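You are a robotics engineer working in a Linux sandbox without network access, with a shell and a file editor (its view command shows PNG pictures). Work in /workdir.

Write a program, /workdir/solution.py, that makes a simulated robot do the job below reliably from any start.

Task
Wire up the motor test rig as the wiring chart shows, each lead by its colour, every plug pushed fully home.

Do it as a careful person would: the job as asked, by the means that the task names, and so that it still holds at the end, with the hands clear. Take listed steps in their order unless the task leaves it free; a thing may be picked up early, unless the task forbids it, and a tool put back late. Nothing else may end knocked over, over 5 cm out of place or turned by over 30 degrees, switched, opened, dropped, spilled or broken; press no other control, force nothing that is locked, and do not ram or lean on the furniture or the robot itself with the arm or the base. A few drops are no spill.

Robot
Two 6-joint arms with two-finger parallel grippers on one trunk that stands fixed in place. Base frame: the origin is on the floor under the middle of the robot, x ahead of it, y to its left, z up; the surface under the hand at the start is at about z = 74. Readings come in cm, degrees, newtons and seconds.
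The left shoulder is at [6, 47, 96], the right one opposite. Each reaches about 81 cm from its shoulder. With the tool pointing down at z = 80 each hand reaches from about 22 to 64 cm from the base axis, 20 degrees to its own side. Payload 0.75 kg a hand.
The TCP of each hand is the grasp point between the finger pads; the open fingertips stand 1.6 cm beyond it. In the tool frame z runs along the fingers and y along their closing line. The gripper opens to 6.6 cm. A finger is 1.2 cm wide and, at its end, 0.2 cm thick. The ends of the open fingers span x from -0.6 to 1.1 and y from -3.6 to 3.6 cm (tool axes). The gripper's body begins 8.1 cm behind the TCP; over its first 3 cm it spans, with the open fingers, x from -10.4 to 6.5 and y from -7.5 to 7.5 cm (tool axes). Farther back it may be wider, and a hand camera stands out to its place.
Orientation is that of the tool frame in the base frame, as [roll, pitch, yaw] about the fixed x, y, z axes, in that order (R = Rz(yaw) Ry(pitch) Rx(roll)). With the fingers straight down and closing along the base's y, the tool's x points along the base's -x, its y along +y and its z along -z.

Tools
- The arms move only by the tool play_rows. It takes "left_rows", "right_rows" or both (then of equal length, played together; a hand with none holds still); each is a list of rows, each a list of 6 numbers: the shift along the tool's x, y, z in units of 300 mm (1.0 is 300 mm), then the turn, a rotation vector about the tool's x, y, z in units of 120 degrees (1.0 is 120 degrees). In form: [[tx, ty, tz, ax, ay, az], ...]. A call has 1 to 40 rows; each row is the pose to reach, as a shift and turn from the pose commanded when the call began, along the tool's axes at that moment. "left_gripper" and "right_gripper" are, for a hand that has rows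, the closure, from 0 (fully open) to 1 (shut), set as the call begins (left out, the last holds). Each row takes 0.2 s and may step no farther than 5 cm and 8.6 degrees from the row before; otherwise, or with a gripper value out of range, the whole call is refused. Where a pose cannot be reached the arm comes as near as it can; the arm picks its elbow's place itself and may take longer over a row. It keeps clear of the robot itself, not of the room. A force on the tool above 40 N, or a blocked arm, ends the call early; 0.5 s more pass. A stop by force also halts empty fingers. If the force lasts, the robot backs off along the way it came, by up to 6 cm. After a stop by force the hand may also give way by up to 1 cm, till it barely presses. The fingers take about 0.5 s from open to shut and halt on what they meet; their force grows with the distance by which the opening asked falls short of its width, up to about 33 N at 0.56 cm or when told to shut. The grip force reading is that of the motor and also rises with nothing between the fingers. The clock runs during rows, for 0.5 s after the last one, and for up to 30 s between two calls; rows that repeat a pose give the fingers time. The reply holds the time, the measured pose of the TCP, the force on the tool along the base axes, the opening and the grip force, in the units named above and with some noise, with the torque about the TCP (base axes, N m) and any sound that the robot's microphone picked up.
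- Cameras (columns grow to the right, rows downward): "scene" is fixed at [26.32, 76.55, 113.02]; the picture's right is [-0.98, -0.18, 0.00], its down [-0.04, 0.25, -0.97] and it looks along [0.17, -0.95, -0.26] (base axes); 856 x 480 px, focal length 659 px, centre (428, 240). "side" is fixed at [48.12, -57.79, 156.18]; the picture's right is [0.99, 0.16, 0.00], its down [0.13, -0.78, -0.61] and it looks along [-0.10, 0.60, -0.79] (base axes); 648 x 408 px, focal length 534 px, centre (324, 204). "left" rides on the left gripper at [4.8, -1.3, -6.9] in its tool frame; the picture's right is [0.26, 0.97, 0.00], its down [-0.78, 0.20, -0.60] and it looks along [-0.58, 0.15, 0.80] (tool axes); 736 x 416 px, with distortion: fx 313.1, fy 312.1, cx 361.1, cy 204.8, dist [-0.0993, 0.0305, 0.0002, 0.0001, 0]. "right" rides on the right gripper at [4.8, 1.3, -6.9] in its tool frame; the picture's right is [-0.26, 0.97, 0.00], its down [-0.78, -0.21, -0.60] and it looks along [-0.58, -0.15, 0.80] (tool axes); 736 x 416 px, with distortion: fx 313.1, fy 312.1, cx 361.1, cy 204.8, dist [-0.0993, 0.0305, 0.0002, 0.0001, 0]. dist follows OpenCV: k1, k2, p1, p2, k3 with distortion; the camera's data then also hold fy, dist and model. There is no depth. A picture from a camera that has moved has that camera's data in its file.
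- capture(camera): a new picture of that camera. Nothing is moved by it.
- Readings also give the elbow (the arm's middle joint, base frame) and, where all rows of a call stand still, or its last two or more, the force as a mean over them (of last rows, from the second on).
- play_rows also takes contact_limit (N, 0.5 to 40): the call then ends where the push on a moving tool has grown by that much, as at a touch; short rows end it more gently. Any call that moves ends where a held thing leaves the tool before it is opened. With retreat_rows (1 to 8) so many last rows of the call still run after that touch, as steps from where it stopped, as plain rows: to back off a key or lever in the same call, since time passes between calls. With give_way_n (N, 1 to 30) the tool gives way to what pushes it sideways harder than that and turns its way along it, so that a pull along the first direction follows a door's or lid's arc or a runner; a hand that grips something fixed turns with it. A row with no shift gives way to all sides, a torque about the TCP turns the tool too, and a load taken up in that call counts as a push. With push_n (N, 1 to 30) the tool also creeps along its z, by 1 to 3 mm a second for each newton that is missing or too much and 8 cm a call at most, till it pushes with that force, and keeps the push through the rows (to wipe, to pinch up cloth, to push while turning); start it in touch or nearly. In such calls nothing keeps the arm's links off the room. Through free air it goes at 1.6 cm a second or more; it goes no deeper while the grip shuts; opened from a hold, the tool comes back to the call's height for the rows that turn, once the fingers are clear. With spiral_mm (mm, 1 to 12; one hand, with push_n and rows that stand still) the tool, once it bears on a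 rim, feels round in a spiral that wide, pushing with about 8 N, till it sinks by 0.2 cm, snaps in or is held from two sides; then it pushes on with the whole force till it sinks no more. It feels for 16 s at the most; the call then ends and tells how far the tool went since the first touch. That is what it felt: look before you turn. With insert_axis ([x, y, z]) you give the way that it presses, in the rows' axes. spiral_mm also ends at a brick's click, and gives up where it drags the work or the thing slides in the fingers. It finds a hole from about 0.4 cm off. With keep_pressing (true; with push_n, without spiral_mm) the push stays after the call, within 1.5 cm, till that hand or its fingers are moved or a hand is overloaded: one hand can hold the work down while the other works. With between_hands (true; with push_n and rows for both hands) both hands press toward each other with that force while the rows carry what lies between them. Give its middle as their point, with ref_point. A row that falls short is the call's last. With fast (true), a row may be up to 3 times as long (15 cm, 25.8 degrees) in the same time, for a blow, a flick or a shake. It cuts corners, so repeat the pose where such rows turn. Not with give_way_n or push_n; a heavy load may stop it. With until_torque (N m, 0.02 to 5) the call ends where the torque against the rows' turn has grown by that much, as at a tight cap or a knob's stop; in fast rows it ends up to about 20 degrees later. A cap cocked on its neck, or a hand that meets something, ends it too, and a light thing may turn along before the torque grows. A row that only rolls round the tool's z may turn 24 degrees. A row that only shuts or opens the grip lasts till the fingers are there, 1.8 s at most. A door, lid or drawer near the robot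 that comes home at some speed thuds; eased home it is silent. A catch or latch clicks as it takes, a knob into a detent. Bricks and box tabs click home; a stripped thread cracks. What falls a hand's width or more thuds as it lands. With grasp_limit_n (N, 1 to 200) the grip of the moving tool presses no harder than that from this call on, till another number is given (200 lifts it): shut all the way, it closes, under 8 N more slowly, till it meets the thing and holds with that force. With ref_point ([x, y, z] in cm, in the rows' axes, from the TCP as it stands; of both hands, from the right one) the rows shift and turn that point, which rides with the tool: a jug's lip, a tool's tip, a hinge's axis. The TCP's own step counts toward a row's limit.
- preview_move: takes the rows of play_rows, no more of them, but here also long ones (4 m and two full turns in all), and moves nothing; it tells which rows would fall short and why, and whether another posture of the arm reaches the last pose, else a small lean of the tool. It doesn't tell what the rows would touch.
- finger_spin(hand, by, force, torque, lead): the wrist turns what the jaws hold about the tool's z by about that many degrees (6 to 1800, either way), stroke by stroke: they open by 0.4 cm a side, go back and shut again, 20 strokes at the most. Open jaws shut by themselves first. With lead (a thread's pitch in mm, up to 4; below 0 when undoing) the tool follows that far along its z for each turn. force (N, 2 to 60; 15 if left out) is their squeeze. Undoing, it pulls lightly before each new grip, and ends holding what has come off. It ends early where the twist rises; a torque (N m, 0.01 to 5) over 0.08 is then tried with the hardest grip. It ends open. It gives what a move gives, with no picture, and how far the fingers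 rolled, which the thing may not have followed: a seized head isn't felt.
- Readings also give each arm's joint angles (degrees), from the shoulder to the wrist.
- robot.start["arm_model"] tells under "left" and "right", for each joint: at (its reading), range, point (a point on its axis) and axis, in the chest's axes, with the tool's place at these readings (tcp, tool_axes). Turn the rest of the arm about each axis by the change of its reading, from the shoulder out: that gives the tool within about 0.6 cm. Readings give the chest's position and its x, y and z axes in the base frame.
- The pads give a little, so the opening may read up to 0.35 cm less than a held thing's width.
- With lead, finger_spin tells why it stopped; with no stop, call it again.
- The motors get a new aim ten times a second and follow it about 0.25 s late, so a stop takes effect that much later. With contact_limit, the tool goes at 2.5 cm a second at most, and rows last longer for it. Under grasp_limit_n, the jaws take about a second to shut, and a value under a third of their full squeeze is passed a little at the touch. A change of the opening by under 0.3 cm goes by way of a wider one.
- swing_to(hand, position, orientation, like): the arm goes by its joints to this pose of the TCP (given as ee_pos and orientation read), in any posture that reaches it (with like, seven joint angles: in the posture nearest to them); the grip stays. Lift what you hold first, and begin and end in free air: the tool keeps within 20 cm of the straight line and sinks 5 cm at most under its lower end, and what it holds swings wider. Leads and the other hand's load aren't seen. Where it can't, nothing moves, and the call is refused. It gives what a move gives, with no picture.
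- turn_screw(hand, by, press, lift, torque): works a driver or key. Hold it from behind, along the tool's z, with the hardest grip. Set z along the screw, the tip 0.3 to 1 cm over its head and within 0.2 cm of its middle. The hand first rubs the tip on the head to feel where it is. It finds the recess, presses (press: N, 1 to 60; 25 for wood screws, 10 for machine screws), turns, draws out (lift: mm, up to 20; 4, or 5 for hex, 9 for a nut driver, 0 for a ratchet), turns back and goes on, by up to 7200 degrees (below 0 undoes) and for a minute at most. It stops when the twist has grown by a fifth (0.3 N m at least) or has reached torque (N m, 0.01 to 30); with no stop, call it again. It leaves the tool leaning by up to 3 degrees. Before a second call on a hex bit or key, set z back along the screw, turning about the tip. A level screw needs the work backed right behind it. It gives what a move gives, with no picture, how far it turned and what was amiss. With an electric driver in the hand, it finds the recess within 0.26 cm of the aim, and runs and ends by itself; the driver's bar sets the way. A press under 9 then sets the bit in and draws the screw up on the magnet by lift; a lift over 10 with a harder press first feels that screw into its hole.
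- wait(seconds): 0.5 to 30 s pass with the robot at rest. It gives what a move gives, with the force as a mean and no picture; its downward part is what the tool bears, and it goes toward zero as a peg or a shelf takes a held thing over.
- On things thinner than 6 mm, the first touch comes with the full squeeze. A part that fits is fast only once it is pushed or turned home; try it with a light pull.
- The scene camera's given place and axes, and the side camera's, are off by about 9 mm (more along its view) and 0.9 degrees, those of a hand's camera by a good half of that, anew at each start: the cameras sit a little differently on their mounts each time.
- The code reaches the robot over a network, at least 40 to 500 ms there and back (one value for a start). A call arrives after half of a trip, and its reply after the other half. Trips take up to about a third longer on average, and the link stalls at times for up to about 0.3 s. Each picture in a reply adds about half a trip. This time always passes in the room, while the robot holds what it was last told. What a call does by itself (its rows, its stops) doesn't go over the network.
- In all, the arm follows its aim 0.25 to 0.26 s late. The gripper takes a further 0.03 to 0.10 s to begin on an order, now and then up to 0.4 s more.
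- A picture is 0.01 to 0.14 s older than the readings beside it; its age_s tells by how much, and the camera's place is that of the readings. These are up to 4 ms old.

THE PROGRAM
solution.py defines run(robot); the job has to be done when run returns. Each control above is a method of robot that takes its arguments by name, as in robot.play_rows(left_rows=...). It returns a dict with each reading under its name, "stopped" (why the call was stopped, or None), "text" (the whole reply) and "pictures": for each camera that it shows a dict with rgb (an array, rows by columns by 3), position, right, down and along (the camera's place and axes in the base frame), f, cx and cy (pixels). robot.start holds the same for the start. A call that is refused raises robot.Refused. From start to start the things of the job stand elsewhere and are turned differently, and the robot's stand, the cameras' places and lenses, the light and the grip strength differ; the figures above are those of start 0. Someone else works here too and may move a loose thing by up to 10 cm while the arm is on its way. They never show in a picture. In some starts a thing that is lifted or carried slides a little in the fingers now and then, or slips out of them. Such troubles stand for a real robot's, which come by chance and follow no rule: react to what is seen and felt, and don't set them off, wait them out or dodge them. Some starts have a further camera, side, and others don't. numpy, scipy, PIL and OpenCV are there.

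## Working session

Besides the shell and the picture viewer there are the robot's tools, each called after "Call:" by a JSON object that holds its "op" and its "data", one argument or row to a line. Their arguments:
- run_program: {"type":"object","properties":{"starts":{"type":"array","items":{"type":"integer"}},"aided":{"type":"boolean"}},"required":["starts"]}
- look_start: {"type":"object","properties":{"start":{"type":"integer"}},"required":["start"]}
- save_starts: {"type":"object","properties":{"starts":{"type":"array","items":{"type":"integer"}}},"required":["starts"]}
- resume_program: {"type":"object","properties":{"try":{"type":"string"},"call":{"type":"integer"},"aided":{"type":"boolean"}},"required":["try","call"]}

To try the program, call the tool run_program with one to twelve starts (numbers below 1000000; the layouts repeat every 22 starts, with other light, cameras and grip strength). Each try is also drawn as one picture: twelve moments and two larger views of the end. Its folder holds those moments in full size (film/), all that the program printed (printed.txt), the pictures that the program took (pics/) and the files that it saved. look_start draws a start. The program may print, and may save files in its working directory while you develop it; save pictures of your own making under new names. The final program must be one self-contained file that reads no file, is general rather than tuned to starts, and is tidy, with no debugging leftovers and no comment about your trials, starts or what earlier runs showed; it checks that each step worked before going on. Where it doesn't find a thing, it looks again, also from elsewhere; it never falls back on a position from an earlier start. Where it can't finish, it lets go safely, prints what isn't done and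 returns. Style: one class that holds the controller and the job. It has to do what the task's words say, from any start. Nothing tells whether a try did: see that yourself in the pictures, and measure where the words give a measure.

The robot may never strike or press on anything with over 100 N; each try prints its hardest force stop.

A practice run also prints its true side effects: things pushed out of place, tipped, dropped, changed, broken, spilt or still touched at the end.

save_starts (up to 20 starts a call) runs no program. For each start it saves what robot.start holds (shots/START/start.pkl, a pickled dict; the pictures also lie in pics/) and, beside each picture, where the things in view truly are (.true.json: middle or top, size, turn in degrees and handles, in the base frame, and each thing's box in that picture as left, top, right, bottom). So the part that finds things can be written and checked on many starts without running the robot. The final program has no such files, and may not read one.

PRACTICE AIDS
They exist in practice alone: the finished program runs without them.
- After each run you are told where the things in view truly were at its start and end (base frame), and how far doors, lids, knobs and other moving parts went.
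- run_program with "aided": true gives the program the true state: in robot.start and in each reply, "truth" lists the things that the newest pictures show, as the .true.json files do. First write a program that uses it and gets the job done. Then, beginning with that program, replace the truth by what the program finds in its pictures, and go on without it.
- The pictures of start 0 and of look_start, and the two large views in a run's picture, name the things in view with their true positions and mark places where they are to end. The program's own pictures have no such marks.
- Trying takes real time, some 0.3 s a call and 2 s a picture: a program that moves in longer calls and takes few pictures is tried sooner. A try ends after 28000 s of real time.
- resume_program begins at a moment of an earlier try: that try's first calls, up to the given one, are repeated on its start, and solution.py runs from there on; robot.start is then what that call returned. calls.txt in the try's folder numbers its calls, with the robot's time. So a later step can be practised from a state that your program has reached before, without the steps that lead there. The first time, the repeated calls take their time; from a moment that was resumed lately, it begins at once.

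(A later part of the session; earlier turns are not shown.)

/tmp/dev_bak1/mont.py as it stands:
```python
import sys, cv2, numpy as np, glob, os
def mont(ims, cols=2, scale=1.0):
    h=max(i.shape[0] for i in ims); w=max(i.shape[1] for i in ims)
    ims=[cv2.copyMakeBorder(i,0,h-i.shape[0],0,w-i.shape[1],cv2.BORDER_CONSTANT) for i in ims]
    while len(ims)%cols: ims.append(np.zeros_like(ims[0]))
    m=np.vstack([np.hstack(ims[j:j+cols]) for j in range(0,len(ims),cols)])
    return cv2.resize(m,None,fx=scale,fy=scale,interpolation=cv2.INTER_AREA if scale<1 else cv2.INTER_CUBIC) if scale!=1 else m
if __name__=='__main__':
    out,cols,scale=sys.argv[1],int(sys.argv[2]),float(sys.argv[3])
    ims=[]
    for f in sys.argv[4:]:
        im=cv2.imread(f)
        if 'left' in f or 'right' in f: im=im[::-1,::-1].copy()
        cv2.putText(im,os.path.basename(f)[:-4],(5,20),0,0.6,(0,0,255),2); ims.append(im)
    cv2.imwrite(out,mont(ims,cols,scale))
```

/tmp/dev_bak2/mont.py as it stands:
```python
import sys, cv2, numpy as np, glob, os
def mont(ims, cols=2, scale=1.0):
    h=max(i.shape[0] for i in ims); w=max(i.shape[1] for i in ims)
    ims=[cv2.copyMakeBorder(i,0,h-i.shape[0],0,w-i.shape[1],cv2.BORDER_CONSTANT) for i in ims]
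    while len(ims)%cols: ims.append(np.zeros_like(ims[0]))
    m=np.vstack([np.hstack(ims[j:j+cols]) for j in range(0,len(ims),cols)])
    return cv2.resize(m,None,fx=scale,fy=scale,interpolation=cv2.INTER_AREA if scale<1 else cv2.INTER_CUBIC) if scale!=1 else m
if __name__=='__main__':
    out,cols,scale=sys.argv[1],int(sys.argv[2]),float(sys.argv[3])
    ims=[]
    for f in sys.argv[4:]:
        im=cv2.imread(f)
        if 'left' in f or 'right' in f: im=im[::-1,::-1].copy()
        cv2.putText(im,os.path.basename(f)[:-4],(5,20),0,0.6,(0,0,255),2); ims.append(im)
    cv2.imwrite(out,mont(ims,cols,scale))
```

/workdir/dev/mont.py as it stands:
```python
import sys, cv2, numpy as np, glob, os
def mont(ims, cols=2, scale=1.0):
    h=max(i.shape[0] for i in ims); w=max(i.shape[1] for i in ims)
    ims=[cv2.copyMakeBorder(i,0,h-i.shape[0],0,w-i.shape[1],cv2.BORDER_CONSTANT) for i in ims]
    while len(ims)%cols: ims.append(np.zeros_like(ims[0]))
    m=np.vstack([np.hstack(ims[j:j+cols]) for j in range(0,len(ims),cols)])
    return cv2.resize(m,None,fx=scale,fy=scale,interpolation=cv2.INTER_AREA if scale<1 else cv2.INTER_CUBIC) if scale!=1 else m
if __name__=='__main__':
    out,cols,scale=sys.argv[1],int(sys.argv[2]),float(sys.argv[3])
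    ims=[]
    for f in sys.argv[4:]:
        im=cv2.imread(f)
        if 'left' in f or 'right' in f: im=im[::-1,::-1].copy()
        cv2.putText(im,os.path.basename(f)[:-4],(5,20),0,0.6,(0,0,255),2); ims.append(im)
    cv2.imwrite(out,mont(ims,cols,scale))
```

```bash
cd /workdir; cat dev/p5_job.py
```

```text
    def read_chart(self):
        for aside, distance, yaw in ((0, 42, 0), (10, 46, -20), (-10, 46, 20), (0, 36, 25), (0, 50, -30)):
            view = self.look_at(CHART_AT + (0, aside, 0), distance, yaw, 56)
            self.chart = view and chart_colours(view) or {}
            if self.chart:
                return
        raise RuntimeError("the chart could not be read")

    # ------------------------------------------------------------------------------ loose plugs

    def note_plugs(self, view, colour):
        """Bring the list of a colour's loose plugs up to date; gives those that the picture shows."""
        count = len(self.vacant(colour))
        seated = [carry(view.rig @ at_socket(*plug), plug_solid()) for plug in self.plugged.items()]
        view = SimpleNamespace(**{**vars(view), "hidden": view.hidden | cover(view, seated, 2)})
        found = [plug.pose for plug in find_plugs(view, colour) if plug.whole and plug.score > PLUG_SCORE][:count]
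        unseen = [pose for pose in self.loose[colour] if all(apart(pose, new) > 2 for new in found)
                  and not (in_sight(view, carry(view.rig @ pose, plug_solid()))[1].all()
                           and apart(pose, inv(view.rig)) < 25)]
        self.loose[colour] = (found + unseen)[:count]
        return found

    def forget(self, colour, plug):
        self.loose[colour] = [pose for pose in self.loose[colour] if apart(pose, plug) > 1]

    def survey(self, colours, x, y, distance, yaw=0):
        view = self.look_at((x, y, 0), distance, yaw, 8)
        for colour in colours if view else ():
            self.note_plugs(view, colour)

    def locate(self, colour):
        """Search for the loose plugs of a colour; after two looks, one of them will do."""
        wide = [(-7, y, 27, 0) for y in range(-27, 28, 9)]
        close = [(x, y, 19, yaw) for y in range(-30, 31, 12) for x, yaw in ((0, 0), (-11, -np.sign(y) * 50))]
        spots = [spot for spots in (wide, close)
                 for spot in sorted(spots, key=lambda spot: norm(spot[:2] - self.focus[:2, 3]))]
        for looks, spot in enumerate(spots):
            if len(self.loose[colour]) >= (len(self.vacant(colour)) if looks < 2 else 1):
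                break
            self.survey([colour], *spot)
        if not self.loose[colour]:
            raise RuntimeError(f"no loose {colour} plug was found")
        return self.loose[colour]

    def plug_for(self, socket):
        """The loose plug that goes to a socket without crossing the ends of its lead."""
        colour = self.colour_of(socket)
        plugs = self.locate(colour)
        side = SOCKETS[socket] - np.mean([SOCKETS[end] for end in self.chart[colour]])
        leftward = sum(plug[:3, 1] for plug in plugs)
        return max(plugs, key=lambda plug: side * plug[:3, 3] @ leftward)

    def vacant(self, colour):
        return set(self.chart[colour]) - set(self.plugged)

    # ------------------------------------------------------------------------------- planning

    def best_grasp(self, hand, plug, tool):
        """Cost and pose, in the plug's frame, of the best way to take a lying plug in that grip."""
        skew, roll = grid(np.arange(-20, 21, 5), np.arange(-20, 21, 5))
        grasps = frame(turn(2, skew) @ turn(0, roll)) @ tool
        costs = self.cost(hand, plug @ grasps, PICK_OPENING) + (skew / 9) ** 2 + (roll / 11) ** 2
        costs += strain(self.joints_for(hand, plug @ grasps @ shift(z=-HOVER))) / 2
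        return costs.min(), grasps[costs.argmin()]

    def best_roll(self, hand, socket, tool):
        """Cost and roll about the pin of the best way to push a plug home in that grip."""
        rolls = np.arange(-45.0, 46, 5)
        home, start = (at_socket(socket, depth, rolls) @ tool for depth in (HOME_DEPTH, -HOVER))
        costs = self.cost(hand, home, RELEASE_OPENING - 0.4) + strain(self.joints_for(hand, start))
        costs += (rolls / 25) ** 2 + excess(60 - self.joints_for(hand, home)[:, 2], 12)
        return costs.min(), rolls[costs.argmin()]

    def spot_costs(self, hand, spots, tool, plug):
        """Cost of laying a plug, which comes from a given pose, at each spot, or of taking it there."""
        others = [pose for poses in self.loose.values() for pose in poses if pose is not plug]
        costs = self.cost(hand, spots @ tool, PICK_OPENING) + strain(self.joints_for(hand, shift(z=HOVER) @ spots @ tool))
        for other in others:
            costs += excess(7 - norm(spots[:, :3, 3] - other[:3, 3], axis=1), 1)
        return costs + (norm(spots[:, :3, 3] - plug[:3, 3], axis=1) / 18) ** 2

    def plan(self, plug, socket):
        """Hand, grasp and grip for a plug, and a spot to lay it at where it can't go in directly."""
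        ways = [(hand, grip(pitch), ((pitch - 27) / 7) ** 2) for hand, pitch in product(HANDS, GRIP_PITCHES)]
        grasps = [self.best_grasp(hand, plug, tool) for hand, tool, _ in ways]
        pushes = [self.best_roll(hand, socket, tool)[0] + dislike for hand, tool, dislike in ways]
        options = [(cost + push, hand, grasp, tool, None)
                   for (hand, tool, _), (cost, grasp), push in zip(ways, grasps, pushes)]
        if min(option[0] for option in options) > RELAY_COST:
            spots = laying_spots()
            costs = [self.spot_costs(hand, spots, tool, plug) for hand, tool, _ in ways]
            onward = np.min([cost + push for cost, push in zip(costs, pushes)], 0)
            for (hand, tool, dislike), (cost, grasp), laying in zip(ways, grasps, costs):
                totals = RELAY_COST + cost + (dislike + laying) / 2 + onward
                options.append((totals.min(), hand, grasp, tool, spots[totals.argmin()]))
        cost, *plan = min(options, key=lambda option: option[0])
        if not np.isfinite(cost):
            raise RuntimeError("the plug lies out of reach")
        return plan

    # ------------------------------------------------------------------------------- handling

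    def pick(self, hand, colour, plug, grasp, tool):
        """Go down on a lying plug, looking at it twice on the way, and lift it."""
        self.focus, over = plug, plug @ shift(-0.8) @ grasp @ shift(z=-HOVER)
        self.travel(hand, over, PICK_OPENING)
        if apart(self.tool(hand), over) > 0.9:
            self.glide(hand, over)
        self.forget(colour, plug)
        view = self.look(hand)
        plug = next((pose for pose in self.note_plugs(view, colour) if alike(pose, plug)), None)
        if plug is None:
            raise RuntimeError("the plug is not where it was")
        self.forget(colour, plug)
        left, right = np.minimum((room_beside(view, plug) + BARREL_R) / 2 - 0.1, PICK_OPENING / 2)
        grasp = shift(y=(left - right) / 2) @ grasp
        self.approach(hand, plug @ grasp, (3.3, 1.9), max(left + right, 1.8))
        seen = fit_lying(tinted(self.look(hand), colour), plug)
        if seen.score < 0.45 or not alike(seen.pose, plug):
            raise RuntimeError("the plug is not between the fingers")
        self.approach(hand, seen.pose @ grasp, (0.8, 0))
        self.take(hand, colour, seen.pose, tool)
        self.glide(hand, shift(z=HOVER) @ self.tool(hand), 1.5)
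        self.check_held(hand)

    def approach(self, hand, goal, distances, opening=None):
        """Close in on a pose along the fingers, setting the aim right at each of these distances."""
        for distance in distances:
            self.glide(hand, goal @ shift(z=-distance), 0.8, opening)
        if 0.25 < apart(self.tool(hand), goal @ shift(z=-distance)) < 0.8:
            self.glide(hand, goal @ shift(z=-distance))

    def take(self, hand, colour, plug, tool):
        """Shut the fingers on a plug; it comes to lie between them, about as in the grip that is meant."""
        along, _, up = (tool @ inv(self.tool(hand)) @ plug)[:3, 3]
        self.set_fingers(hand, 0)
        if not 0.8 < self.opening(hand) < 1.3:
            raise RuntimeError("the fingers did not close on a plug")
        self.held = SimpleNamespace(hand=hand, colour=colour, pose=inv(tool) @ shift(along, 0, up))

    def check_held(self, hand):
        """Look how the plug now sits in the fingers, and where the hand is."""
        view = self.look(hand)
        if self.held.colour != "black":
            view.hidden = view.fingers[-SIDE[hand]]
        pose, score = find_held(view, self.held.colour, inv(self.mount(hand)) @ self.held.pose)
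        if score < 0.42:
            raise RuntimeError("the plug is not seen to sit well in the fingers")
        self.held.pose = self.mount(hand) @ pose

    def lay_down(self, hand, spot=None):
        """Put the held plug on the board, at a given spot or at a free one nearby."""
        tool, colour = inv(self.held.pose), self.held.colour
        if spot is None:
            spots = laying_spots()
            spot = spots[self.spot_costs(hand, spots, tool, self.tool(hand) @ self.held.pose).argmin()]
        fingertips = carry(spot @ tool, finger_cloud(self.opening(hand)))[:, 2].min()
        goal = shift(z=max(0.15 - fingertips, 0.1)) @ spot @ tool
        self.travel(hand, shift(z=HOVER) @ goal)
        self.look(hand)
        for height in (2.5, 1.0, 0):
            self.glide(hand, shift(z=height) @ goal, 0.8)
        self.focus, self.loose[colour] = spot, [spot] + self.loose[colour][:1]
        self.note_plugs(self.let_go(hand), colour)

    def let_go(self, hand):
        """Open the fingers, draw back along them and look."""
        self.held = None
        self.set_fingers(hand, RELEASE_OPENING)
        self.glide(hand, self.tool(hand) @ shift(z=-HOVER), 0.9)
        return self.look(hand)

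    # ------------------------------------------------------------------------------- plugging

    def pin(self, hand, socket):
        """The held pin's tip against a socket's mouth: depth, to the left and up."""
        return carry(self.tool(hand) @ self.held.pose, PIN_TIP) - (FACE_X, SOCKETS[socket], SOCKET_Z)

    def insert(self, hand, socket, sweep=False):
        """Bring the pin down before the socket and push it in; after a miss, aim a little to one side."""
        cost, roll = self.best_roll(hand, socket, inv(self.held.pose))
        if not np.isfinite(cost):
            raise RuntimeError(f"{socket} is out of reach in this grip")
        mouth = at_socket(socket, 0, roll)
        over = shift(-STAND_OFF, 0, OVER_CABLES - SOCKET_Z) @ mouth
        self.travel(hand, over @ inv(self.held.pose))
        self.check_held(hand)
        if sweep:
            self.sweep(hand, mouth)
        self.advance(hand, shift(z=1) @ mouth, (-2.5,))
        for aside in AIM_OFFSETS:
            aim = shift(0, *aside) @ mouth
            for depths in ((-2.0,), (-1.4, -0.9)):
                self.advance(hand, aim, depths)
                self.check_held(hand)
            if self.blind_looks > 1:
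                raise RuntimeError(f"{socket} is not made out")
            self.advance(hand, aim, (-0.4,))
            slack = self.slack(hand)
            if norm(self.pin(hand, socket)[1:] - aside) < 0.22:
                self.advance(hand, aim, (0.1, 0.65))
            if self.pin(hand, socket)[0] > 0.4:
                self.advance(hand, shift(0, *self.pin(hand, socket)[1:]) @ mouth, (1.0,))
                return self.leave(hand, socket, self.press(hand, socket, slack))
        raise RuntimeError(f"the plug did not go into {socket}")

    def sweep(self, hand, mouth):
        """Wipe the pin down past a socket, to clear away a cable that stands before it."""
        for depth, up in ((-2.2, 2.2), (-0.6, 2.0), (-0.6, -2.2), (-6, -2.2), (-6, 4), (-STAND_OFF, 4)):
            self.advance(hand, shift(z=up) @ mouth, (depth,))

    def advance(self, hand, mouth, depths):
        for depth in depths:
            self.glide(hand, shift(depth) @ mouth @ inv(self.held.pose))

    def slack(self, hand):
        """How far the commands lie from the joints when these bear neither load nor friction."""
        return self.command[hand] - self.joints(hand) - self.way[hand] * JOINT_LAG

    def press(self, hand, socket, slack):
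        """Press harder and harder, and tell whether the plug was heard to snap home.

        The hand twists about the pin as it presses, so that the wrist does the moving: the
        friction of the large joints would read as force and stop the arm.
        """
        start, first = self.tool(hand) @ self.held.pose, self.pin(hand, socket)[0]

        def joints(ahead, twist):
            return self.joints_for(hand, shift(ahead) @ start @ frame(turn(0, twist * ahead)) @ inv(self.held.pose))

        twists = np.arange(-6.0, 6.1, 0.5)
        _, dips, bends = (joints(1, twists) - joints(0, 0)).T[:3]
        twist = twists[np.argmin(excess(dips, 0.3) + excess(-bends, 0.8) + (twists / 6) ** 2)]
        self.sounds = ""
        for newtons in (10, 16, 21, 26):
            goal = joints(min(self.pin(hand, socket)[0] + 0.35, HOME_DEPTH + 0.2) - first, twist)
            command = goal + slack + self.give(hand, goal, newtons)
            pressed = self.attempt(self.play, hand, [(self.command[hand] + command) / 2] + [command] * 3)
            if not self.held:
                raise RuntimeError("the plug was lost")
            if "snap" in self.sounds or not pressed:
                break
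        self.play(hand, [self.joints(hand) + slack * pressed] * 3)
        self.way[hand] = np.zeros(6)
        self.unsettle(RIG_PRESSED)
        return "snap" in self.sounds

    def pull_out(self, hand, socket, slack):
        """Draw the held plug out of its socket."""
        for newtons in (4, 8, 12, 16, 20):
            if self.pin(hand, socket)[0] > 1.0:
                goal = self.joints_for(hand, shift(-0.35) @ self.tool(hand))
                self.play(hand, [goal + slack + self.give(hand, goal, -newtons)] * 3)
        self.play(hand, [self.joints(hand) + slack] * 3)
        self.glide(hand, shift(-7) @ self.tool(hand))
        del self.plugged[socket]

    def leave(self, hand, socket, snapped):
        """Let go of a plug in its socket and look how it sits."""
        self.plugged[socket] = min(self.pin(hand, socket)[0], HOME_DEPTH)
        if snapped:
            self.home.add(socket)
        self.inspect(socket, self.let_go(hand))

    def give(self, hand, joints, newtons):
        """By how much the soft joints give way when the pin presses with that force."""
        twists = np.degrees(joint_twists(hand, joints))
        pin = carry(forward(hand, joints) @ self.held.pose, PIN_TIP)
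        levers = (twists[:3].T + np.cross(twists[3:].T, pin)) @ self.rig()[:3, 0] / 100
        return newtons * levers / JOINT_STIFFNESS

    def colour_of(self, socket):
        return next(colour for colour, sockets in self.chart.items() if socket in sockets)

    def inspect(self, socket, view):
        """Measure how deep a socket's plug sits, in this picture or else in new ones; gives the last."""
        plug, depths = at_socket(socket, HOME_DEPTH), []
        for yaw in (0, -35, 35, None):
            if view and view.matched and apart(plug, inv(view.rig)) < 26:
                depth, score = find_seated(view, self.colour_of(socket), socket)
                if score > 0.5:
                    depths.append(min(depth, HOME_DEPTH))
            if yaw is None or depths and (max(depths) > LEAST_DEPTH or socket not in self.home):
                break
            view = self.look_at(plug[:3, 3], 18, yaw, 12)
        self.plugged[socket] = max(depths, default=0)
        if self.plugged[socket] < LEAST_DEPTH:
            self.home.discard(socket)
        if not depths:
            print(f"No plug is seen in {socket}.")
            self.focus = plug
            del self.plugged[socket]
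        return view

    def push_again(self, socket):
        """Press on a plug that is not home in a fresh grip; where that fails, put it in anew."""
        tools = [(hand, grip(pitch)) for hand, pitch in product(HANDS, GRIP_PITCHES[1:])]
        cost, roll, hand, tool = min((self.best_roll(hand, socket, tool) + (hand, tool) for hand, tool in tools),
                                     key=lambda option: option[0])
        if not np.isfinite(cost):
            raise RuntimeError(f"{socket} is out of reach")
        plug = at_socket(socket, self.plugged[socket], roll)
        self.travel(hand, plug @ tool @ shift(z=-HOVER), RELEASE_OPENING)
        for distances in ((3.3, 1.9), (0.8, 0)):
            self.look(hand)
            self.approach(hand, plug @ tool, distances)
        slack = self.slack(hand)
        self.take(hand, self.colour_of(socket), plug, tool)
        if self.press(hand, socket, slack):
            self.leave(hand, socket, True)
        else:
            self.pull_out(hand, socket, slack)
            self.insert(hand, socket, sweep=True)

    # -------------------------------------------------------------------------------- the job

    def connect(self, socket):
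        """Take a plug to a socket, or to a spot from where it can go there."""
        plug = self.plug_for(socket)
        hand, grasp, tool, spot = self.plan(plug, socket)
        self.pick(hand, self.colour_of(socket), plug, grasp, tool)
        if spot is None:
            self.insert(hand, socket)
        else:
            self.lay_down(hand, spot)

    def attempt(self, step, *arguments):
        """Take a step, and tell whether it went through."""
        try:
            step(*arguments)
            return True
        except (RuntimeError, self.robot.Refused) as problem:
            print(f"Setback: {problem}")
            return False

    def free_hands(self):
        """After a failed step: lay down what is held, and lift the hands off the work."""
        for hand in set(HANDS) - self.resting:
            if self.held:
                if (self.tool(hand) @ self.held.pose)[0, 3] + PIN_END > FACE_X - 1.5:
                    self.glide(hand, shift(-3.5) @ self.tool(hand))
                self.lay_down(hand)
            elif self.opening(hand) < 2 or self.tool(hand)[2, 3] < HOVER:
                self.focus = self.tool(hand)
                self.let_go(hand)

    def wire(self, socket):
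        for _ in range(7):
            if socket in self.home:
                return
            if not self.attempt(self.push_again if socket in self.plugged else self.connect, socket):
                any(self.attempt(self.free_hands) for _ in range(3))
            if self.blind_looks > 2 and not self.held:
                self.attempt(self.find_rig_again)

    def find_rig_again(self):
        for hand in set(HANDS) - self.resting:
            self.rest(hand)
        self.find_rig()

    def prepare(self):
        for hand in HANDS:
            self.learn_mount(make_view(self.robot.start["pictures"][hand]), hand)
        self.find_rig()
        for hand in HANDS:
            self.learn_arm(hand)
        self.read_chart()
        self.survey(TINTS, -7, 0, 28)

    def check_sockets(self):
        view = None
        for socket in [socket for socket in SOCKETS if socket in self.plugged]:
            view = self.inspect(socket, view)

    def work(self):
        if self.attempt(self.prepare):
            for _ in range(3):
                for socket in ORDER:
                    self.wire(socket)
                if self.attempt(self.check_sockets) and self.home == set(SOCKETS):
                    break
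            any(self.attempt(self.free_hands) for _ in range(3))
            for hand in set(HANDS) - self.resting:
                self.attempt(self.rest, hand)
        undone = [socket for socket in SOCKETS if socket not in self.home]
        print(f"Not done: no plug is home in {', '.join(undone)}." if undone else "All ten plugs are home.")
```

```bash
cd /workdir; cat dev/build.py dev/wrap.py dev/brief.sh dev/show.py dev/h1.py
```

```text
import re
parts=[open(f'/workdir/dev/{n}.py').read() for n in ('p1_geometry','p2_plugs','p3_chart','p3_reach','p4_class','p5_job')]
s=parts[0]
for p in parts[1:5]: s+='\n'+re.sub(r'from p\w+ import \*\n','',p)
s+=parts[5]+'\n\ndef run(robot):\n    Wiring(robot).work()\n'
open('/workdir/dev/sol.py','w').write(s)
"""Development wrapper: logs calls, pictures and perception results."""
import sys; sys.path.insert(0,'/workdir/dev')
import sol, pickle, time, traceback, copy
from sol import *
np.set_printoptions(precision=2, suppress=True, linewidth=220)
def pack(r):
    r=dict(r); r['pictures']={k:{**p,'rgb':cv2.imencode('.png',p['rgb'],[16,1])[1]} for k,p in r.get('pictures',{}).items()}; return r
def unpack(r):
    r=dict(r); r['pictures']={k:{**p,'rgb':cv2.imdecode(p['rgb'],1)} for k,p in r.get('pictures',{}).items()}; return r
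class Tap:
    def __init__(s,robot,out): s.r=robot; s.start=robot.start; s.Refused=robot.Refused; s.log=[]; s.truth=robot.start.get('truth') or []; s.out=out; s.cap=None
    def __getattr__(s,n):
        def f(**kw):
            r=getattr(s.r,n)(**kw); s.log.append((n,kw,pack(r)))
            if n=='capture':
                s.cap=len(s.log)-1
                if r.get('truth'): s.truth=r['truth']
            elif r.get('stopped') or r.get('heard'): s.out('   >>',r.get('stopped'),r.get('heard'))
            return r
        return f
class Replay:
    Refused=ValueError
    def __init__(s,D): s.start=unpack(D['start']); s.it=iter([l for l in D['log'] if l])
    def __getattr__(s,n):
        def f(**kw):
            m,_,r=next(s.it); assert m==n,(m,n); return unpack(r)
        return f
def debug(robot,job=lambda w:w.work(),save=True,cls=None,snap=None,limit=600):
    F=open('debug.txt','w') if save else sys.stdout; P=[]; t0=time.time()
    def out(*a): print(f'[{len(tap.log)}]',*a,file=F,flush=True)
    tap=Tap(robot,out); G=None
    for x in tap.truth:
        if 'rig' in x['name']: G=frame(turn(2,x['yaw']+90),x['centre'][:2]+[75.4])@shift(y=-.23)
    def true_plugs(c): return [carry(inv(G),np.array(x['centre'])) for x in tap.truth if x['name']==c+' plug'] if G is not None else []
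    def miss(c,pose):
        p=carry(pose,np.array([.5,0,0])); T=true_plugs(c)
        return min((p-t for t in T),key=norm) if T else None
    def spy(name,show):
        g=getattr(sol,name); g=getattr(g,'raw',g)
        def f(view,*a):
            r=g(view,*a); P.append(dict(fn=name,cap=tap.cap,rig=getattr(view,'rig',None),hidden=cv2.imencode('.png',view.hidden)[1],white=getattr(view,'white',None),args=a,res=r,true={c:true_plugs(c) for c in TINTS}))
            out('  ',name,*show(view,r,*a)); return r
        f.raw=g; setattr(sol,name,f)
    R=lambda x:round(float(x),2)
    spy('find_plugs',lambda v,r,c:[c]+[f'{p.pose[:2,3]} {heading(p.pose):.0f} s{p.score:.2f}{"" if p.whole else " part"} e{miss(c,p.pose)}' for p in r if p.score>.45])
    def held(v,r,c,e):
        d=pose_to_twist(inv(e)@r[0]); return [c,'s',R(r[1]),'moved',d[[0,1,2]],R(np.degrees(d[4])),'e',miss(c,inv(v.rig)@r[0]),'tilt',R(-np.degrees(np.arcsin((inv(v.rig)@r[0])[2,0]))),[90-t['tilt'] for t in tap.truth if t['name']==c+' plug' and G is not None and norm(carry(inv(G),np.array(t['centre']))-(inv(v.rig)@r[0])[:3,3])<2.5]]
    spy('find_held',held)
    spy('find_seated',lambda v,r,c,s:[c,s,'depth',R(r[0]),'s',R(r[1]),'true',[t for t in true_plugs(c) if abs(t[1]-SOCKETS[s])<1.5 and t[2]>2]])
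    spy('room_beside',lambda v,r,p:[r])
    spy('fit_lying_',None) if 0 else None
    spy('chart_colours',lambda v,r:[r])
    spy('rig_guesses',lambda v,r,c:[[g[:2,3] for g in r],'true',None if G is None else G[:2,3]])
    class W(cls or Wiring):
        def match(s,*a):
            s.fit=super().match(*a); return s.fit
        def look(s,hand,view=None):
            v=super().look(hand,view); e=pose_to_twist(inv(s.tool(hand))@inv(s.residual[hand])@s.tool(hand))
            out(' look',hand,v.matched,R(s.fit.share),'at',s.tool(hand)[:3,3],'res',e[:3],np.degrees(e[3:]))
            P.append(dict(fn='look',cap=tap.cap,rig=v.rig,hand=hand,matched=v.matched,mount=s.mount(hand),opening=s.opening(hand))); return v
        def glide(s,hand,tool,*a,**k):
            super().glide(hand,tool,*a,**k); (s.sock and s.held) or out(' glide',tool[:3,3],'err',s.tool(hand)[:3,3]-tool[:3,3])
        def travel(s,hand,tool,*a,**k):
            super().travel(hand,tool,*a,**k); out(' travel',hand,tool[:3,3],'err',s.tool(hand)[:3,3]-tool[:3,3],'q',s.joints(hand).round())
        def route(s,hand,goal,op):
            p=super().route(hand,goal,op)
            if len(p)>1: out('  via',[s.tool_at(hand,q)[:3,3].round(1) for q in p[:-1]])
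            return p
        def plan(s,plug,socket):
            r=super().plan(plug,socket); e=Rotation.from_matrix((r[1]@inv(r[2]))[:3,:3]).as_euler('ZXY',degrees=True)
            out('PLAN',socket,r[0],'from',plug[:2,3],round(heading(plug)),'pitch',round(np.degrees(np.arcsin(r[2][0,2]))),'skew,roll',e[:2].round(),'spot',None if r[3] is None else (r[3][:2,3],round(heading(r[3])))); return r
        def advance(s,hand,mouth,depths):
            s.sock=min(SOCKETS,key=lambda k:abs(SOCKETS[k]-mouth[1,3]))
            if depths[0]<0: s.F0=np.array(s.reading[hand+'_wrist_force'])
            try: super().advance(hand,mouth,depths)
            finally: s.sock=None
        def press(s,hand,socket,slack):
            s.sock=socket; s.F0=np.zeros(3); out(' PRESS',socket,'from',s.pin(hand,socket),'q',s.joints(hand).round(1),'slack',slack)
            try: return super().press(hand,socket,slack)
            finally: s.sock=None
        def attempt(s,step,*a):
            def f(*a):
                try: step(*a)
                except Exception as e: out('SETBACK',step.__name__,repr(e)[:150]); raise
            return super().attempt(f,*a)
        def pull_out(s,hand,socket,slack):
            s.sock=socket; out(' PULL',socket)
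            try: super().pull_out(hand,socket,slack)
            finally: s.sock=None
        def unsettle(s,d):
            if d is not RIG_PRESSED: out(' UNSETTLE',R(d[0,0]**.5))
            super().unsettle(d)
        def check_command(s,h):
            c=s.command[h]; super().check_command(h)
            if c is not s.command[h]: out(' RESYNC',c-s.command[h])
        def push_again(s,socket): out('AGAIN',socket); super().push_again(socket)
        sock=None
        def play(s,hand,commands,opening=None):
            q0=s.joints(hand)
            try: super().play(hand,commands,opening)
            finally:
                if s.sock and s.held: out('   pin',s.pin(hand,s.sock),'dF',(np.array(s.reading[hand+'_wrist_force'])-s.F0)@s.rig()[:3,:3],'|F|',R(norm(s.reading[hand+'_wrist_force'])),'dq',s.joints(hand)-q0)
        def set_fingers(s,hand,op):
            super().set_fingers(hand,op); out(' fingers',s.opening(hand),s.reading[hand+'_gripper_force'])
    STATES={}
    def snapshot(s):
        STATES[len(tap.log)]={k:(list(v) if k=='sightings' else copy.deepcopy(v)) for k,v in s.__dict__.items() if k not in('robot','reading','sock','F0')}
    def prepare(s):
        if not snap: Wiring.prepare(s)
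    def connect(s,*a):
        snapshot(s)
        if sum(1 for l in tap.log if l)>limit: raise SystemError('limit')
        return Wiring.connect(s,*a)
    play0=W.play
    def play(s,*a,**k):
        snapshot(s); play0(s,*a,**k)
    W.prepare=prepare; W.connect=connect; W.play=play; W.out=staticmethod(out)
    w=W.__new__(W)
    if snap:
        run,n=snap.split(':'); G,S=pickle.load(open(f'/workdir/runs/{run}/states.pkl','rb'))
        if 'left_ee_pos' not in robot.start:
            tap.start=unpack([l[2] for l in pickle.load(open(f'/workdir/runs/{run}/log.pkl','rb'))['log'][:int(n)] if l and l[0]!='capture'][-1])
        w.__init__(tap); w.__dict__.update(S[int(n)]); tap.log+=[None]*int(n)
    else: w.__init__(tap)
    try: job(w)
    except SystemError: pass
    except Exception: traceback.print_exc(file=F); print(traceback.format_exc()[-600:])
    finally:
        out('rig',pose_to_twist(inv(G)@w.rig())*[1,1,1,57.3,57.3,57.3] if G is not None else w.rig()[:3,3],[w.errors[UNKNOWNS[h,'joints']] for h in HANDS])
        print('calls',len(tap.log),'clock',w.reading['clock'],'real',round(time.time()-t0))
        if save: pickle.dump((G,STATES),open('states.pkl','wb'))
        if save: pickle.dump(dict(start=pack(tap.start),log=tap.log,P=P,G=G),open('log.pkl','wb'))
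    return w
#!/bin/bash
grep -E "PLAN|SETBACK|AGAIN|PULL|RESYNC|room_beside|UNSETTLE|>>|find_seated|fingers [01]|Error" /workdir/runs/$1/debug.txt | sed -e 's/array//g; s/RuntimeError//; s/  */ /g' | cut -c1-${2:-130}
"""show.py run cap... : draws the perception results of these captures (log index as printed)."""
import sys; sys.path.insert(0,'/workdir/dev')
from wrap import *
from mont import mont
def load(run): return pickle.load(open(f'/workdir/runs/{run}/log.pkl','rb'))
def pic(D,cap): return list(unpack(D['log'][cap][2])['pictures'].values())[0]
def view_of(D,e):
    v=make_view(pic(D,e['cap'])); v.rig=e['rig']; v.hidden=cv2.imdecode(e['hidden'],0); v.white=e['white']; return v
def bgr(p,g=.7): return (255*(p['rgb']/255.)**g).astype('u1')[...,::-1].copy()
def dots(im,px,col,k=1):
    for p in px: cv2.circle(im,tuple(int(x) for x in (p*k+(k-1)/2)*16),10 if k==1 else 20,col,-1,cv2.LINE_AA,4)
def draw_plug(im,v,P,col=(255,0,255),k=1):
    dots(im,project(v,carry(P,plug_outline(P)[:,0])),col,k); dots(im,project(v,carry(P,np.linspace((2.3,0,0),(3.1,0,0),3))),(0,0,255),k)
def draw(D,cap,k=1,crop=None):
    p=pic(D,cap); v=make_view(p); im=cv2.resize(bgr(p),None,fx=k,fy=k,interpolation=cv2.INTER_CUBIC)
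    for e in D['P']:
        if e['cap']!=cap: continue
        if e['fn']=='look':
            px,_,ok=project_outline(v,e['rig'],RIG_OUTLINE); dots(im,px[ok],(0,255,0),k)
        if e['fn']=='find_plugs':
            for r in e['res']:
                if r.score>.35: draw_plug(im,v,e['rig']@r.pose,k=k)
        if e['fn']=='find_held': draw_plug(im,v,e['res'][0],k=k)
        if e['fn']=='find_seated': draw_plug(im,v,e['rig']@at_socket(e['args'][1],e['res'][0]),k=k)
    im=im[::-1,::-1].copy()
    if crop: im=im[crop[1]*k:crop[3]*k,crop[0]*k:crop[2]*k].copy()
    cv2.putText(im,str(cap+1),(5,18),0,.6,(0,255,255),2); return im
if __name__=='__main__':
    D=load(sys.argv[1]); a=sys.argv[2:]
    if a[0]=='z': cv2.imwrite('/workdir/v/a.jpg',mont([draw(D,int(c)-1,3,(285,170,445,340)) for c in a[1:]],3))
    else: cv2.imwrite('/workdir/v/a.jpg',mont([draw(D,int(c)-1) for c in a],2))
def around(D,cap,point,k=5,half=(64,50),over=True):
    """Zoom on a rig-frame point."""
    p=pic(D,cap); v=make_view(p); rig=[e['rig'] for e in D['P'] if e['cap']==cap and e['rig'] is not None][0]
    c=project(v,carry(rig,np.array(point,float))); c=v.size-1-c
    x=int(np.clip(c[0],half[0],v.size[0]-half[0])); y=int(np.clip(c[1],half[1],v.size[1]-half[1]))
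    if over: return draw(D,cap,k,(x-half[0],y-half[1],x+half[0],y+half[1]))
    return cv2.resize(bgr(p)[::-1,::-1][y-half[1]:y+half[1],x-half[0]:x+half[0]],None,fx=k,fy=k,interpolation=2)
import sys; sys.path.insert(0,'/workdir/dev')
from show import *
def both(view,name,expected):
    tint=tinted(view,name)
    edges=SimpleNamespace(**{**vars(view),"signal":view.colour,"ceiling":0.5})
    outline=lambda pose: np.vstack([plug_outline(pose),pin_outline(pose)])
    fit=lambda start,cm,deg: fit_outline(edges,outline,start,spread((cm,0.04,cm),(0.01,deg,0.5)),(4,3,3,2,2))
    near=fit(expected,.13,2); pose=expected
    for cm, degrees, reach in (((0.45, 0, 0.25), 10, 0.15), ((0.2, 0.02, 0.1), 4, 0.06)):
        pose = climb(lambda poses: plug_scores(tint, poses, reach, 0.35), pose, cm, (0, degrees, 0))
    far=fit(pose,.3,6)
    return [(f,plug_scores(tint,f.pose[None],.13,.35)[0]) for f in (near,far)]
for run in sys.argv[1:]:
    D=load(run)
    for e in D['P']:
        if e['fn']!='find_held': continue
        v=view_of(D,e); c,ex=e['args']; s=f"{run} {e['cap']+1} {c}"
        for f,sc in both(v,c,ex):
            d=pose_to_twist(inv(ex)@f.pose); s+=f" | m{f.matched} sh{f.share:.2f} s{sc:.2f} d{d[0]:.2f},{d[2]:.2f},{np.degrees(d[4]):.1f}"
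        print(s)
```

```bash
cd /workdir; bash dev/brief.sh 017_start18 120 | head -70; echo; sed -n '/^\[3[0-9]\]/,/^\[5[0-9]\]/p' runs/017_start18/debug.txt | cut -c1-170 | head -50
```

```text
[0] UNSETTLE 4.0
[24] PLAN voltmeter - right from [ 3.14 -5.65] 93 pitch 21 skew,roll [-10. -20.] spot None
[26] room_beside [2.25 2.25]
[33] fingers 1.05 32.9
[43] SETBACK connect ('voltmeter - is not made out')
[52] PLAN voltmeter - right from [-0.34 -5.58] 90 pitch 33 skew,roll [ 5. -10.] spot None
[54] SETBACK connect ('the plug is not where it was')
[56] PLAN voltmeter - right from [-2.1 -5.87] 77 pitch 33 skew,roll [-0. 5.] spot None
[58] room_beside [0.95 2.25]
[64] fingers 1.08 33.3
[81] >> None snap
[85] find_seated blue voltmeter - depth 1.7 s 0.99 true [([ 5.91, -28.87, 4. ])]
[85] PLAN voltmeter + right from [-3.71 -5.62] 90 pitch 27 skew,roll [-0. 0.] spot None
[87] room_beside [2.25 2.25]
[93] fingers 1.02 32.8
[110] >> None snap
[114] find_seated green voltmeter + depth 1.83 s 1.0 true [([ 5.92, -23.67, 4. ])]
[114] PLAN motor S- right from [ -2.82 -27.56] 123 pitch 21 skew,roll [ 5. -10.] spot None
[116] SETBACK connect ('the plug is not where it was')
[116] PLAN motor S- right from [ -4.48 -29.89] 1 pitch 27 skew,roll [-0. -5.] spot None
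[118] room_beside [0.85 2.25]
[124] fingers 1.05 33.6
[140] >> None snap
[144] find_seated blue motor S- depth 1.75 s 1.0 true [([ 5.76, -14.47, 4. ])]
[144] PLAN motor S+ right from [-7.35 -5.37] 91 pitch 27 skew,roll [-0. 0.] spot None
[146] room_beside [2.25 2.25]
[152] fingers 1.06 33.1
[168] >> None snap
[172] find_seated green motor S+ depth 1.71 s 1.0 true [([ 5.67, -9.67, 4. ])]
[172] PLAN supply - left from [-3.76 6.2 ] -92 pitch 33 skew,roll [-0. 0.] spot None
[176] room_beside [2.25 2.25]
[182] fingers 1.03 33.1
[199] >> None snap
[203] find_seated black supply - depth 1.85 s 1.0 true [([ 5.58, 30.03, 4. ])]
[207] PLAN supply + left from [-10.76 6.27] -90 pitch 33 skew,roll [ 0. -5.] spot None
[209] room_beside [2.25 2.25]
[215] fingers 1.04 33.0
[217] SETBACK connect ('supply + is out of reach in this grip')
[223] fingers 1.99 0.1
[225] PLAN supply + left from [-3.95 -0.06] -41 pitch 33 skew,roll [5. 5.] spot None
[227] room_beside [2.25 2.25]
[233] fingers 1.07 33.4
[250] >> None snap
[254] find_seated red supply + depth 1.84 s 1.0 true [([ 5.58, 24.43, 4. ])]
[254] PLAN ammeter IN left from [-14.29 5.97] -90 pitch 27 skew,roll [ -0. -15.] spot None
[256] SETBACK connect ('the plug is not where it was')
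[307] SETBACK connect ('no loose red plug was found')
[359] SETBACK connect ('no loose red plug was found')
[411] SETBACK connect ('no loose red plug was found')
[463] SETBACK connect ('no loose red plug was found')
[515] SETBACK connect ('no loose red plug was found')
[567] SETBACK connect ('no loose red plug was found')
[567] SETBACK connect SystemError('limit')

[30]  glide [ 2.5  -5.91  2.39] err [0.06 0.08 0.12]
[31]  glide [ 2.81 -5.67  1.69] err [0.1  0.18 0.32]
[32]  glide [ 2.81 -5.67  1.69] err [0.1  0.19 0.3 ]
[33]  fingers 1.05 32.9
[34]  glide [ 2.87 -5.61  6.82] err [-0.15 -0.22 -0.61]
[35]  look right 169 0.92 at [ 2.75 -5.77  6.23] res [ 0.05 -0.02 -0.02] [-0.09  0.11  0.17]
[35]    find_held blue s 0.94 moved [0.21 0.01 0.08] 1.81 e [-0.08  0.08 -0.06] tilt 1.81 [2]
[35]   via [array([ 0.7, -5.8, 13. ])]
[36]  travel right [  0.   -27.85   8.96] err [-0.21  0.01 -0.02] q [ 53. -48.  93. -46.  78.  66.]
[37]  look right 36 0.78 at [ -0.25 -27.94   8.95] res [-0.02  0.03 -0.04] [-0.08 -0.06 -0.02]
[37]    find_held blue s 0.93 moved [ 0.   -0.01 -0.01] -0.2 e [-0.19  0.25 -0.01] tilt 0.38 [0]
[38]    pin [-2.35  0.1   1.08] dF [-8.26 -8.24  2.31] |F| 13.35 dq [-1.06  4.93 -1.91 -1.31 -2.98  2.21]
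[39]    pin [-2.03  0.04  0.03] dF [-0.2 -0.5 -1.1] |F| 13.4 dq [-0.42  1.59 -0.47 -0.45 -1.05  0.64]
[40]  look right 0 0.85 at [  1.17 -27.75   4.91] res [0. 0. 0.] [-0.  0. -0.]
[40]    find_held blue s 0.91 moved [ 0.03 -0.01 -0.04] 0.05 e [-0.12  0.2  -0.08] tilt 0.06 [0]
[41]    pin [-1.5  -0.06  0.03] dF [-0.3 -0.3  0.4] |F| 13.93 dq [-0.56  0.36 -0.62 -0.43  0.06 -0.34]
[42]    pin [-0.82 -0.08 -0.  ] dF [ 0.  -1.  -0.6] |F| 13.92 dq [-0.7   0.64 -1.16 -0.39  0.16 -0.84]
[43]  look right 0 0.82 at [  2.35 -27.89   4.87] res [ 0. -0.  0.] [-0. -0. -0.]
[43]    find_held blue s 0.91 moved [0.   0.   0.01] -0.3 e [-0.14  0.24 -0.1 ] tilt -0.23 [-1]
[43] SETBACK connect RuntimeError('voltmeter - is not made out')
[44]  glide [ -1.15 -27.89   4.87] err [ 0.08  0.01 -0.02]
[45]  travel right [ -4.16 -27.86   7.08] err [-0.11  0.18  0.09] q [ 49. -64. 111. -32.  48. 109.]
[46]  look right 70 0.95 at [ -4.27 -27.79   7.17] res [ 0.06  0.08 -0.03] [-0.13  0.05 -0.09]
[47]  glide [ -4.16 -27.86   4.58] err [-0.01 -0.26 -0.24]
[48]  glide [ -4.16 -27.86   3.08] err [-0.06 -0.07  0.06]
[49]  glide [ -4.16 -27.86   2.08] err [ 0.18 -0.03  0.21]
[50]  fingers 2.26 0.1
```

```bash
cd /workdir; bash dev/brief.sh 017_start16 110 | grep -v -E "fingers|room_b"; echo;  bash dev/brief.sh 017_start11 110| grep -v -E "fingers|room_b"; ls runs/017_start11
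```

```text
[0] UNSETTLE 4.0
[24] PLAN voltmeter - right from [ 3.16 -5.66] 92 pitch 33 skew,roll [-10. -20.] spot None
[50] >> None snap
[54] find_seated blue voltmeter - depth 1.8 s 1.0 true [([ 5.69, -28.89, 4. ])]
[54] PLAN voltmeter + right from [-3.72 -5.62] 90 pitch 27 skew,roll [-0. 0.] spot None
[79] >> None snap
[83] find_seated green voltmeter + depth 1.82 s 1.0 true [([ 5.67, -23.68, 4. ])]
[83] PLAN motor S- right from [-0.37 -5.64] 91 pitch 27 skew,roll [ -0. -10.] spot None
[85] SETBACK connect ('the plug is not where it was')
[87] PLAN motor S- right from [-2.18 -5.89] 77 pitch 27 skew,roll [-0. 0.] spot None
[112] >> None snap
[116] find_seated blue motor S- depth 1.74 s 1.0 true [([ 5.59, -14.47, 4. ])]
[116] PLAN motor S+ right from [-7.33 -5.46] 91 pitch 27 skew,roll [-0. 0.] spot None
[141] >> None snap
[145] find_seated green motor S+ depth 1.67 s 1.0 true [([ 5.56, -9.67, 4. ])]
[145] PLAN supply - left from [-3.77 6.23] -92 pitch 33 skew,roll [-0. 5.] spot None
[172] >> None snap
[176] find_seated black supply - depth 1.83 s 1.0 true [([ 5.64, 30.05, 4. ])]
[181] PLAN supply + left from [-10.75 6.22] -91 pitch 33 skew,roll [-0. 0.] spot None
[208] >> None snap
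[212] find_seated red supply + depth 1.84 s 1.0 true [([ 5.65, 24.45, 4. ])]
[212] PLAN ammeter IN left from [-14.16 6.33] -90 pitch 27 skew,roll [-0. 0.] spot None
[238] >> None snap
[242] find_seated red ammeter IN depth 1.8 s 1.0 true [([ 5.68, 13.84, 4. ])]
[242] PLAN motor - right from [-7.31 6.21] -90 pitch 21 skew,roll [10. 20.] spot None
[271] >> None snap
[275] find_seated black motor - depth 1.82 s 0.79 true [([ 5.63, -4.87, 4. ])]
[275] PLAN motor + right from [-10.67 -5.68] 91 pitch 27 skew,roll [-0. 0.] spot None
[299] >> None snap
[303] find_seated yellow motor + depth 1.7 s 1.0 true [([ 5.59, -0.07, 4. ])]
[303] PLAN ammeter OUT right from [-14.35 -5.38] 91 pitch 33 skew,roll [-0. 0.] spot None
[336] >> None snap
[340] find_seated yellow ammeter OUT depth 1.73 s 0.76 true [([5.7 , 8.64, 4. ])]
[343] find_seated black supply - depth 1.81 s 0.97 true [([ 5.64, 30.05, 4. ])]
[343] find_seated red supply + depth 1.78 s 1.0 true [([ 5.65, 24.45, 4. ])]
[343] find_seated red ammeter IN depth 1.76 s 1.0 true [([ 5.68, 13.84, 4. ])]
[343] find_seated yellow ammeter OUT depth 1.46 s 0.0 true [([5.7 , 8.64, 4. ])]
[345] find_seated yellow ammeter OUT depth 1.74 s 0.77 true [([5.7 , 8.64, 4. ])]
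[345] find_seated yellow motor + depth 1.68 s 1.0 true [([ 5.59, -0.07, 4. ])]
[348] find_seated black motor - depth 1.78 s 0.84 true [([ 5.63, -4.87, 4. ])]
[348] find_seated green motor S+ depth 1.65 s 1.0 true [([ 5.56, -9.67, 4. ])]
[348] find_seated blue motor S- depth 1.7 s 1.0 true [([ 5.59, -14.47, 4. ])]
[350] find_seated green voltmeter + depth 1.75 s 1.0 true [([ 5.67, -23.68, 4. ])]
[350] find_seated blue voltmeter - depth 1.77 s 1.0 true [([ 5.69, -28.89, 4. ])]

[0] UNSETTLE 4.0
[24] PLAN voltmeter - right from [ 3.11 -5.65] 92 pitch 33 skew,roll [-10. -15.] spot None
[51] >> None snap
[55] find_seated blue voltmeter - depth 1.77 s 1.0 true [([ 5.58, -28.9 , 4. ])]
[55] PLAN voltmeter + right from [-3.72 -5.64] 91 pitch 27 skew,roll [-0. 0.] spot None
[81] >> None snap
[85] find_seated green voltmeter + depth 1.77 s 1.0 true [([ 5.56, -23.69, 4. ])]
[85] PLAN motor S- right from [-0.31 -5.44] 91 pitch 27 skew,roll [ -0. -10.] spot None
[87] SETBACK connect ('the plug is not where it was')
[89] PLAN motor S- right from [-1.55 -5.2 ] 73 pitch 27 skew,roll [-0. 0.] spot None
[113] >> None snap
[117] find_seated blue motor S- depth 1.75 s 1.0 true [([ 5.64, -14.49, 4. ])]
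[117] PLAN motor S+ right from [-7.33 -5.44] 91 pitch 27 skew,roll [-0. 0.] spot None
[141] >> None snap
[145] find_seated green motor S+ depth 1.73 s 1.0 true [([ 5.59, -9.68, 4. ])]
[147] PLAN supply - left from [-3.76 6.18] -90 pitch 27 skew,roll [0. 5.] spot None
[173] >> None snap
[177] find_seated black supply - depth 1.83 s 0.95 true [([ 5.86, 29.96, 4. ])]
[180] PLAN supply + left from [-10.69 6.17] -88 pitch 33 skew,roll [-0. 0.] spot None
[184] UNSETTLE 0.8
[207] >> None snap
[211] find_seated red supply + depth 1.84 s 1.0 true [([ 5.77, 24.36, 4. ])]
[211] PLAN ammeter IN right from [-14.41 5.9 ] -90 pitch 27 skew,roll [-0. -5.] spot None
[237] >> None snap
[241] find_seated red ammeter IN depth 1.69 s 1.0 true [([ 5.62, 13.75, 4. ])]
[241] PLAN motor - right from [-7.29 6.24] -90 pitch 27 skew,roll [-0. 0.] spot None
[267] >> None snap
[271] find_seated black motor - depth 1.83 s 0.8 true [([ 5.64, -4.87, 4. ])]
[271] PLAN motor + right from [-10.71 -5.69] 91 pitch 27 skew,roll [-0. 0.] spot None
[296] >> None snap
[300] find_seated yellow motor + depth 1.77 s 1.0 true [([ 5.69, -0.17, 4. ])]
[300] PLAN ammeter OUT right from [-14.34 -5.4 ] 91 pitch 33 skew,roll [-0. 0.] spot None
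[324] >> None snap
[328] find_seated yellow ammeter OUT depth 1.7 s 0.72 true [([5.75, 8.64, 4. ])]
[331] find_seated black supply - depth 1.78 s 1.0 true [([ 5.86, 29.96, 4. ])]
[331] find_seated red supply + depth 1.77 s 1.0 true [([ 5.87, 24.36, 4. ])]
[331] find_seated red ammeter IN depth 1.67 s 1.0 true [([ 5.62, 13.75, 4. ])]
[331] find_seated yellow ammeter OUT depth 4.4 s 0.1 true [([5.75, 8.64, 4. ])]
[334] find_seated yellow ammeter OUT depth 1.72 s 0.82 true [([5.75, 8.64, 4. ])]
[334] find_seated yellow motor + depth 1.78 s 1.0 true [([ 5.69, -0.07, 4. ])]
[334] find_seated black motor - depth 1.82 s 0.95 true [([ 5.74, -4.88, 4. ])]
[336] find_seated green motor S+ depth 1.71 s 1.0 true [([ 5.59, -9.68, 4. ])]
[336] find_seated blue motor S- depth 1.72 s 1.0 true [([ 5.64, -14.49, 4. ])]
[336] find_seated green voltmeter + depth 1.7 s 1.0 true [([ 5.56, -23.69, 4. ])]
[338] find_seated blue voltmeter - depth 1.76 s 1.0 true [([ 5.58, -28.9 , 4. ])]
calls.txt
debug.txt
film
film.png
log.pkl
pics
printed.txt
solution.py
states.pkl
```

```bash
cd /workdir; python3 dev/show.py 017_start18 37 40 43 219 225 256; grep -n -E "^\[(21[5-9]|22[0-7]|25[4-9])\]" runs/017_start18/debug.txt | cut -c1-200
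```

```text
307:[215]  fingers 1.04 33.0
308:[216]  glide [-10.49   6.24   6.82] err [ 0.06 -0.2   0.36]
309:[217]  look left 33 0.97 at [-10.45   6.02   7.21] res [0.02 0.02 0.01] [-0.   -0.01 -0.12]
310:[217]    find_held red s 0.82 moved [-0.14  0.04  0.  ] 0.0 e [ 0.06  0.07 -0.05] tilt -0.89 [0]
311:[217] SETBACK connect RuntimeError('supply + is out of reach in this grip')
312:[217]   via [array([-10.5,   6. ,   9. ]), array([-4.2, -0. ,  9. ])]
313:[218]  travel left [-4.18 -0.04  6.96] err [ 0.11  0.2  -0.17] q [-69. -40.  73.  42.  51. -96.]
314:[219]  look left 90 0.9 at [-4.01  0.22  6.76] res [ 0.02 -0.02 -0.01] [-0.04  0.02  0.  ]
315:[220]  glide [-4.18 -0.04  4.46] err [-0.11  0.16 -0.12]
316:[221]  glide [-4.18 -0.04  2.96] err [ 0.03 -0.26  0.11]
317:[222]  glide [-4.18 -0.04  1.96] err [-0.06  0.1  -0.05]
318:[223]  fingers 1.99 0.1
319:[224]  glide [-6.95 -0.01  6.16] err [0.07 0.07 0.  ]
320:[225]  look left 78 0.89 at [-6.9   0.03  6.17] res [0.01 0.01 0.  ] [-0.01 -0.    0.01]
321:[225]    find_plugs red [-3.95 -0.06] -41 s1.00 e[-0.09  0.14 -0.01]
322:[225] PLAN supply + left from [-3.95 -0.06] -41 pitch 33 skew,roll [5. 5.] spot None
323:[226]  travel left [-7.32  1.92  5.91] err [-0.03  0.11  0.03] q [-68. -50.  95.  50.  26. -73.]
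324:[227]  look left 115 0.91 at [-7.34  1.99  5.94] res [ 0.03  0.03 -0.01] [-0.11  0.05 -0.07]
325:[227]    find_plugs red [-3.87 -0.09] -42 s1.00 e[-0.01  0.1  -0.01]
326:[227]    room_beside [2.25 2.25]
360:[254]  look left 118 0.92 at [ 2.33 24.42  9.62] res [-0.01 -0.03 -0.01] [ 0.05  0.03 -0.03]
361:[254]    find_seated red supply + depth 1.84 s 1.0 true [array([ 5.58, 24.43,  4.  ])]
362:[254] PLAN ammeter IN left from [-14.29   5.97] -90 pitch 27 skew,roll [ -0. -15.] spot None
363:[254]   via [array([-12.8,   9.3,   9. ])]
364:[255]  travel left [-12.81   9.29   6.02] err [-0.07  0.07 -0.19] q [-48. -56. 106. -49.  40.  76.]
365:[256]  look left 0 0.0 at [-12.88   9.33   5.85] res [ 0.  0. -0.] [0. 0. 0.]
366:[256]    find_plugs red [-16.47   6.49] 66 s0.55 e[ 0.53  1.2  -0.01]
367:[256] SETBACK connect RuntimeError('the plug is not where it was')
368:[256]   via [array([-12.9,   9.3,   7.9])]
369:[257]  travel left [-13.64   7.91  17.65] err [ 0.03 -0.03  0.41] q [-67. -67.  87.   8.  65. -71.]
370:[258]  look left 223 0.97 at [-13.61   7.87  18.07] res [0.   0.01 0.01] [-0.06 -0.05  0.07]
371:[258]    find_plugs red [-8.77 28.2 ] -179 s0.56 e[-14.84   3.76  -3.41]
372:[259]  travel left [-13.64  -1.09  17.65] err [-0.17 -0.05 -0.31] q [-71. -50.  62.   8.  75. -74.]
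```

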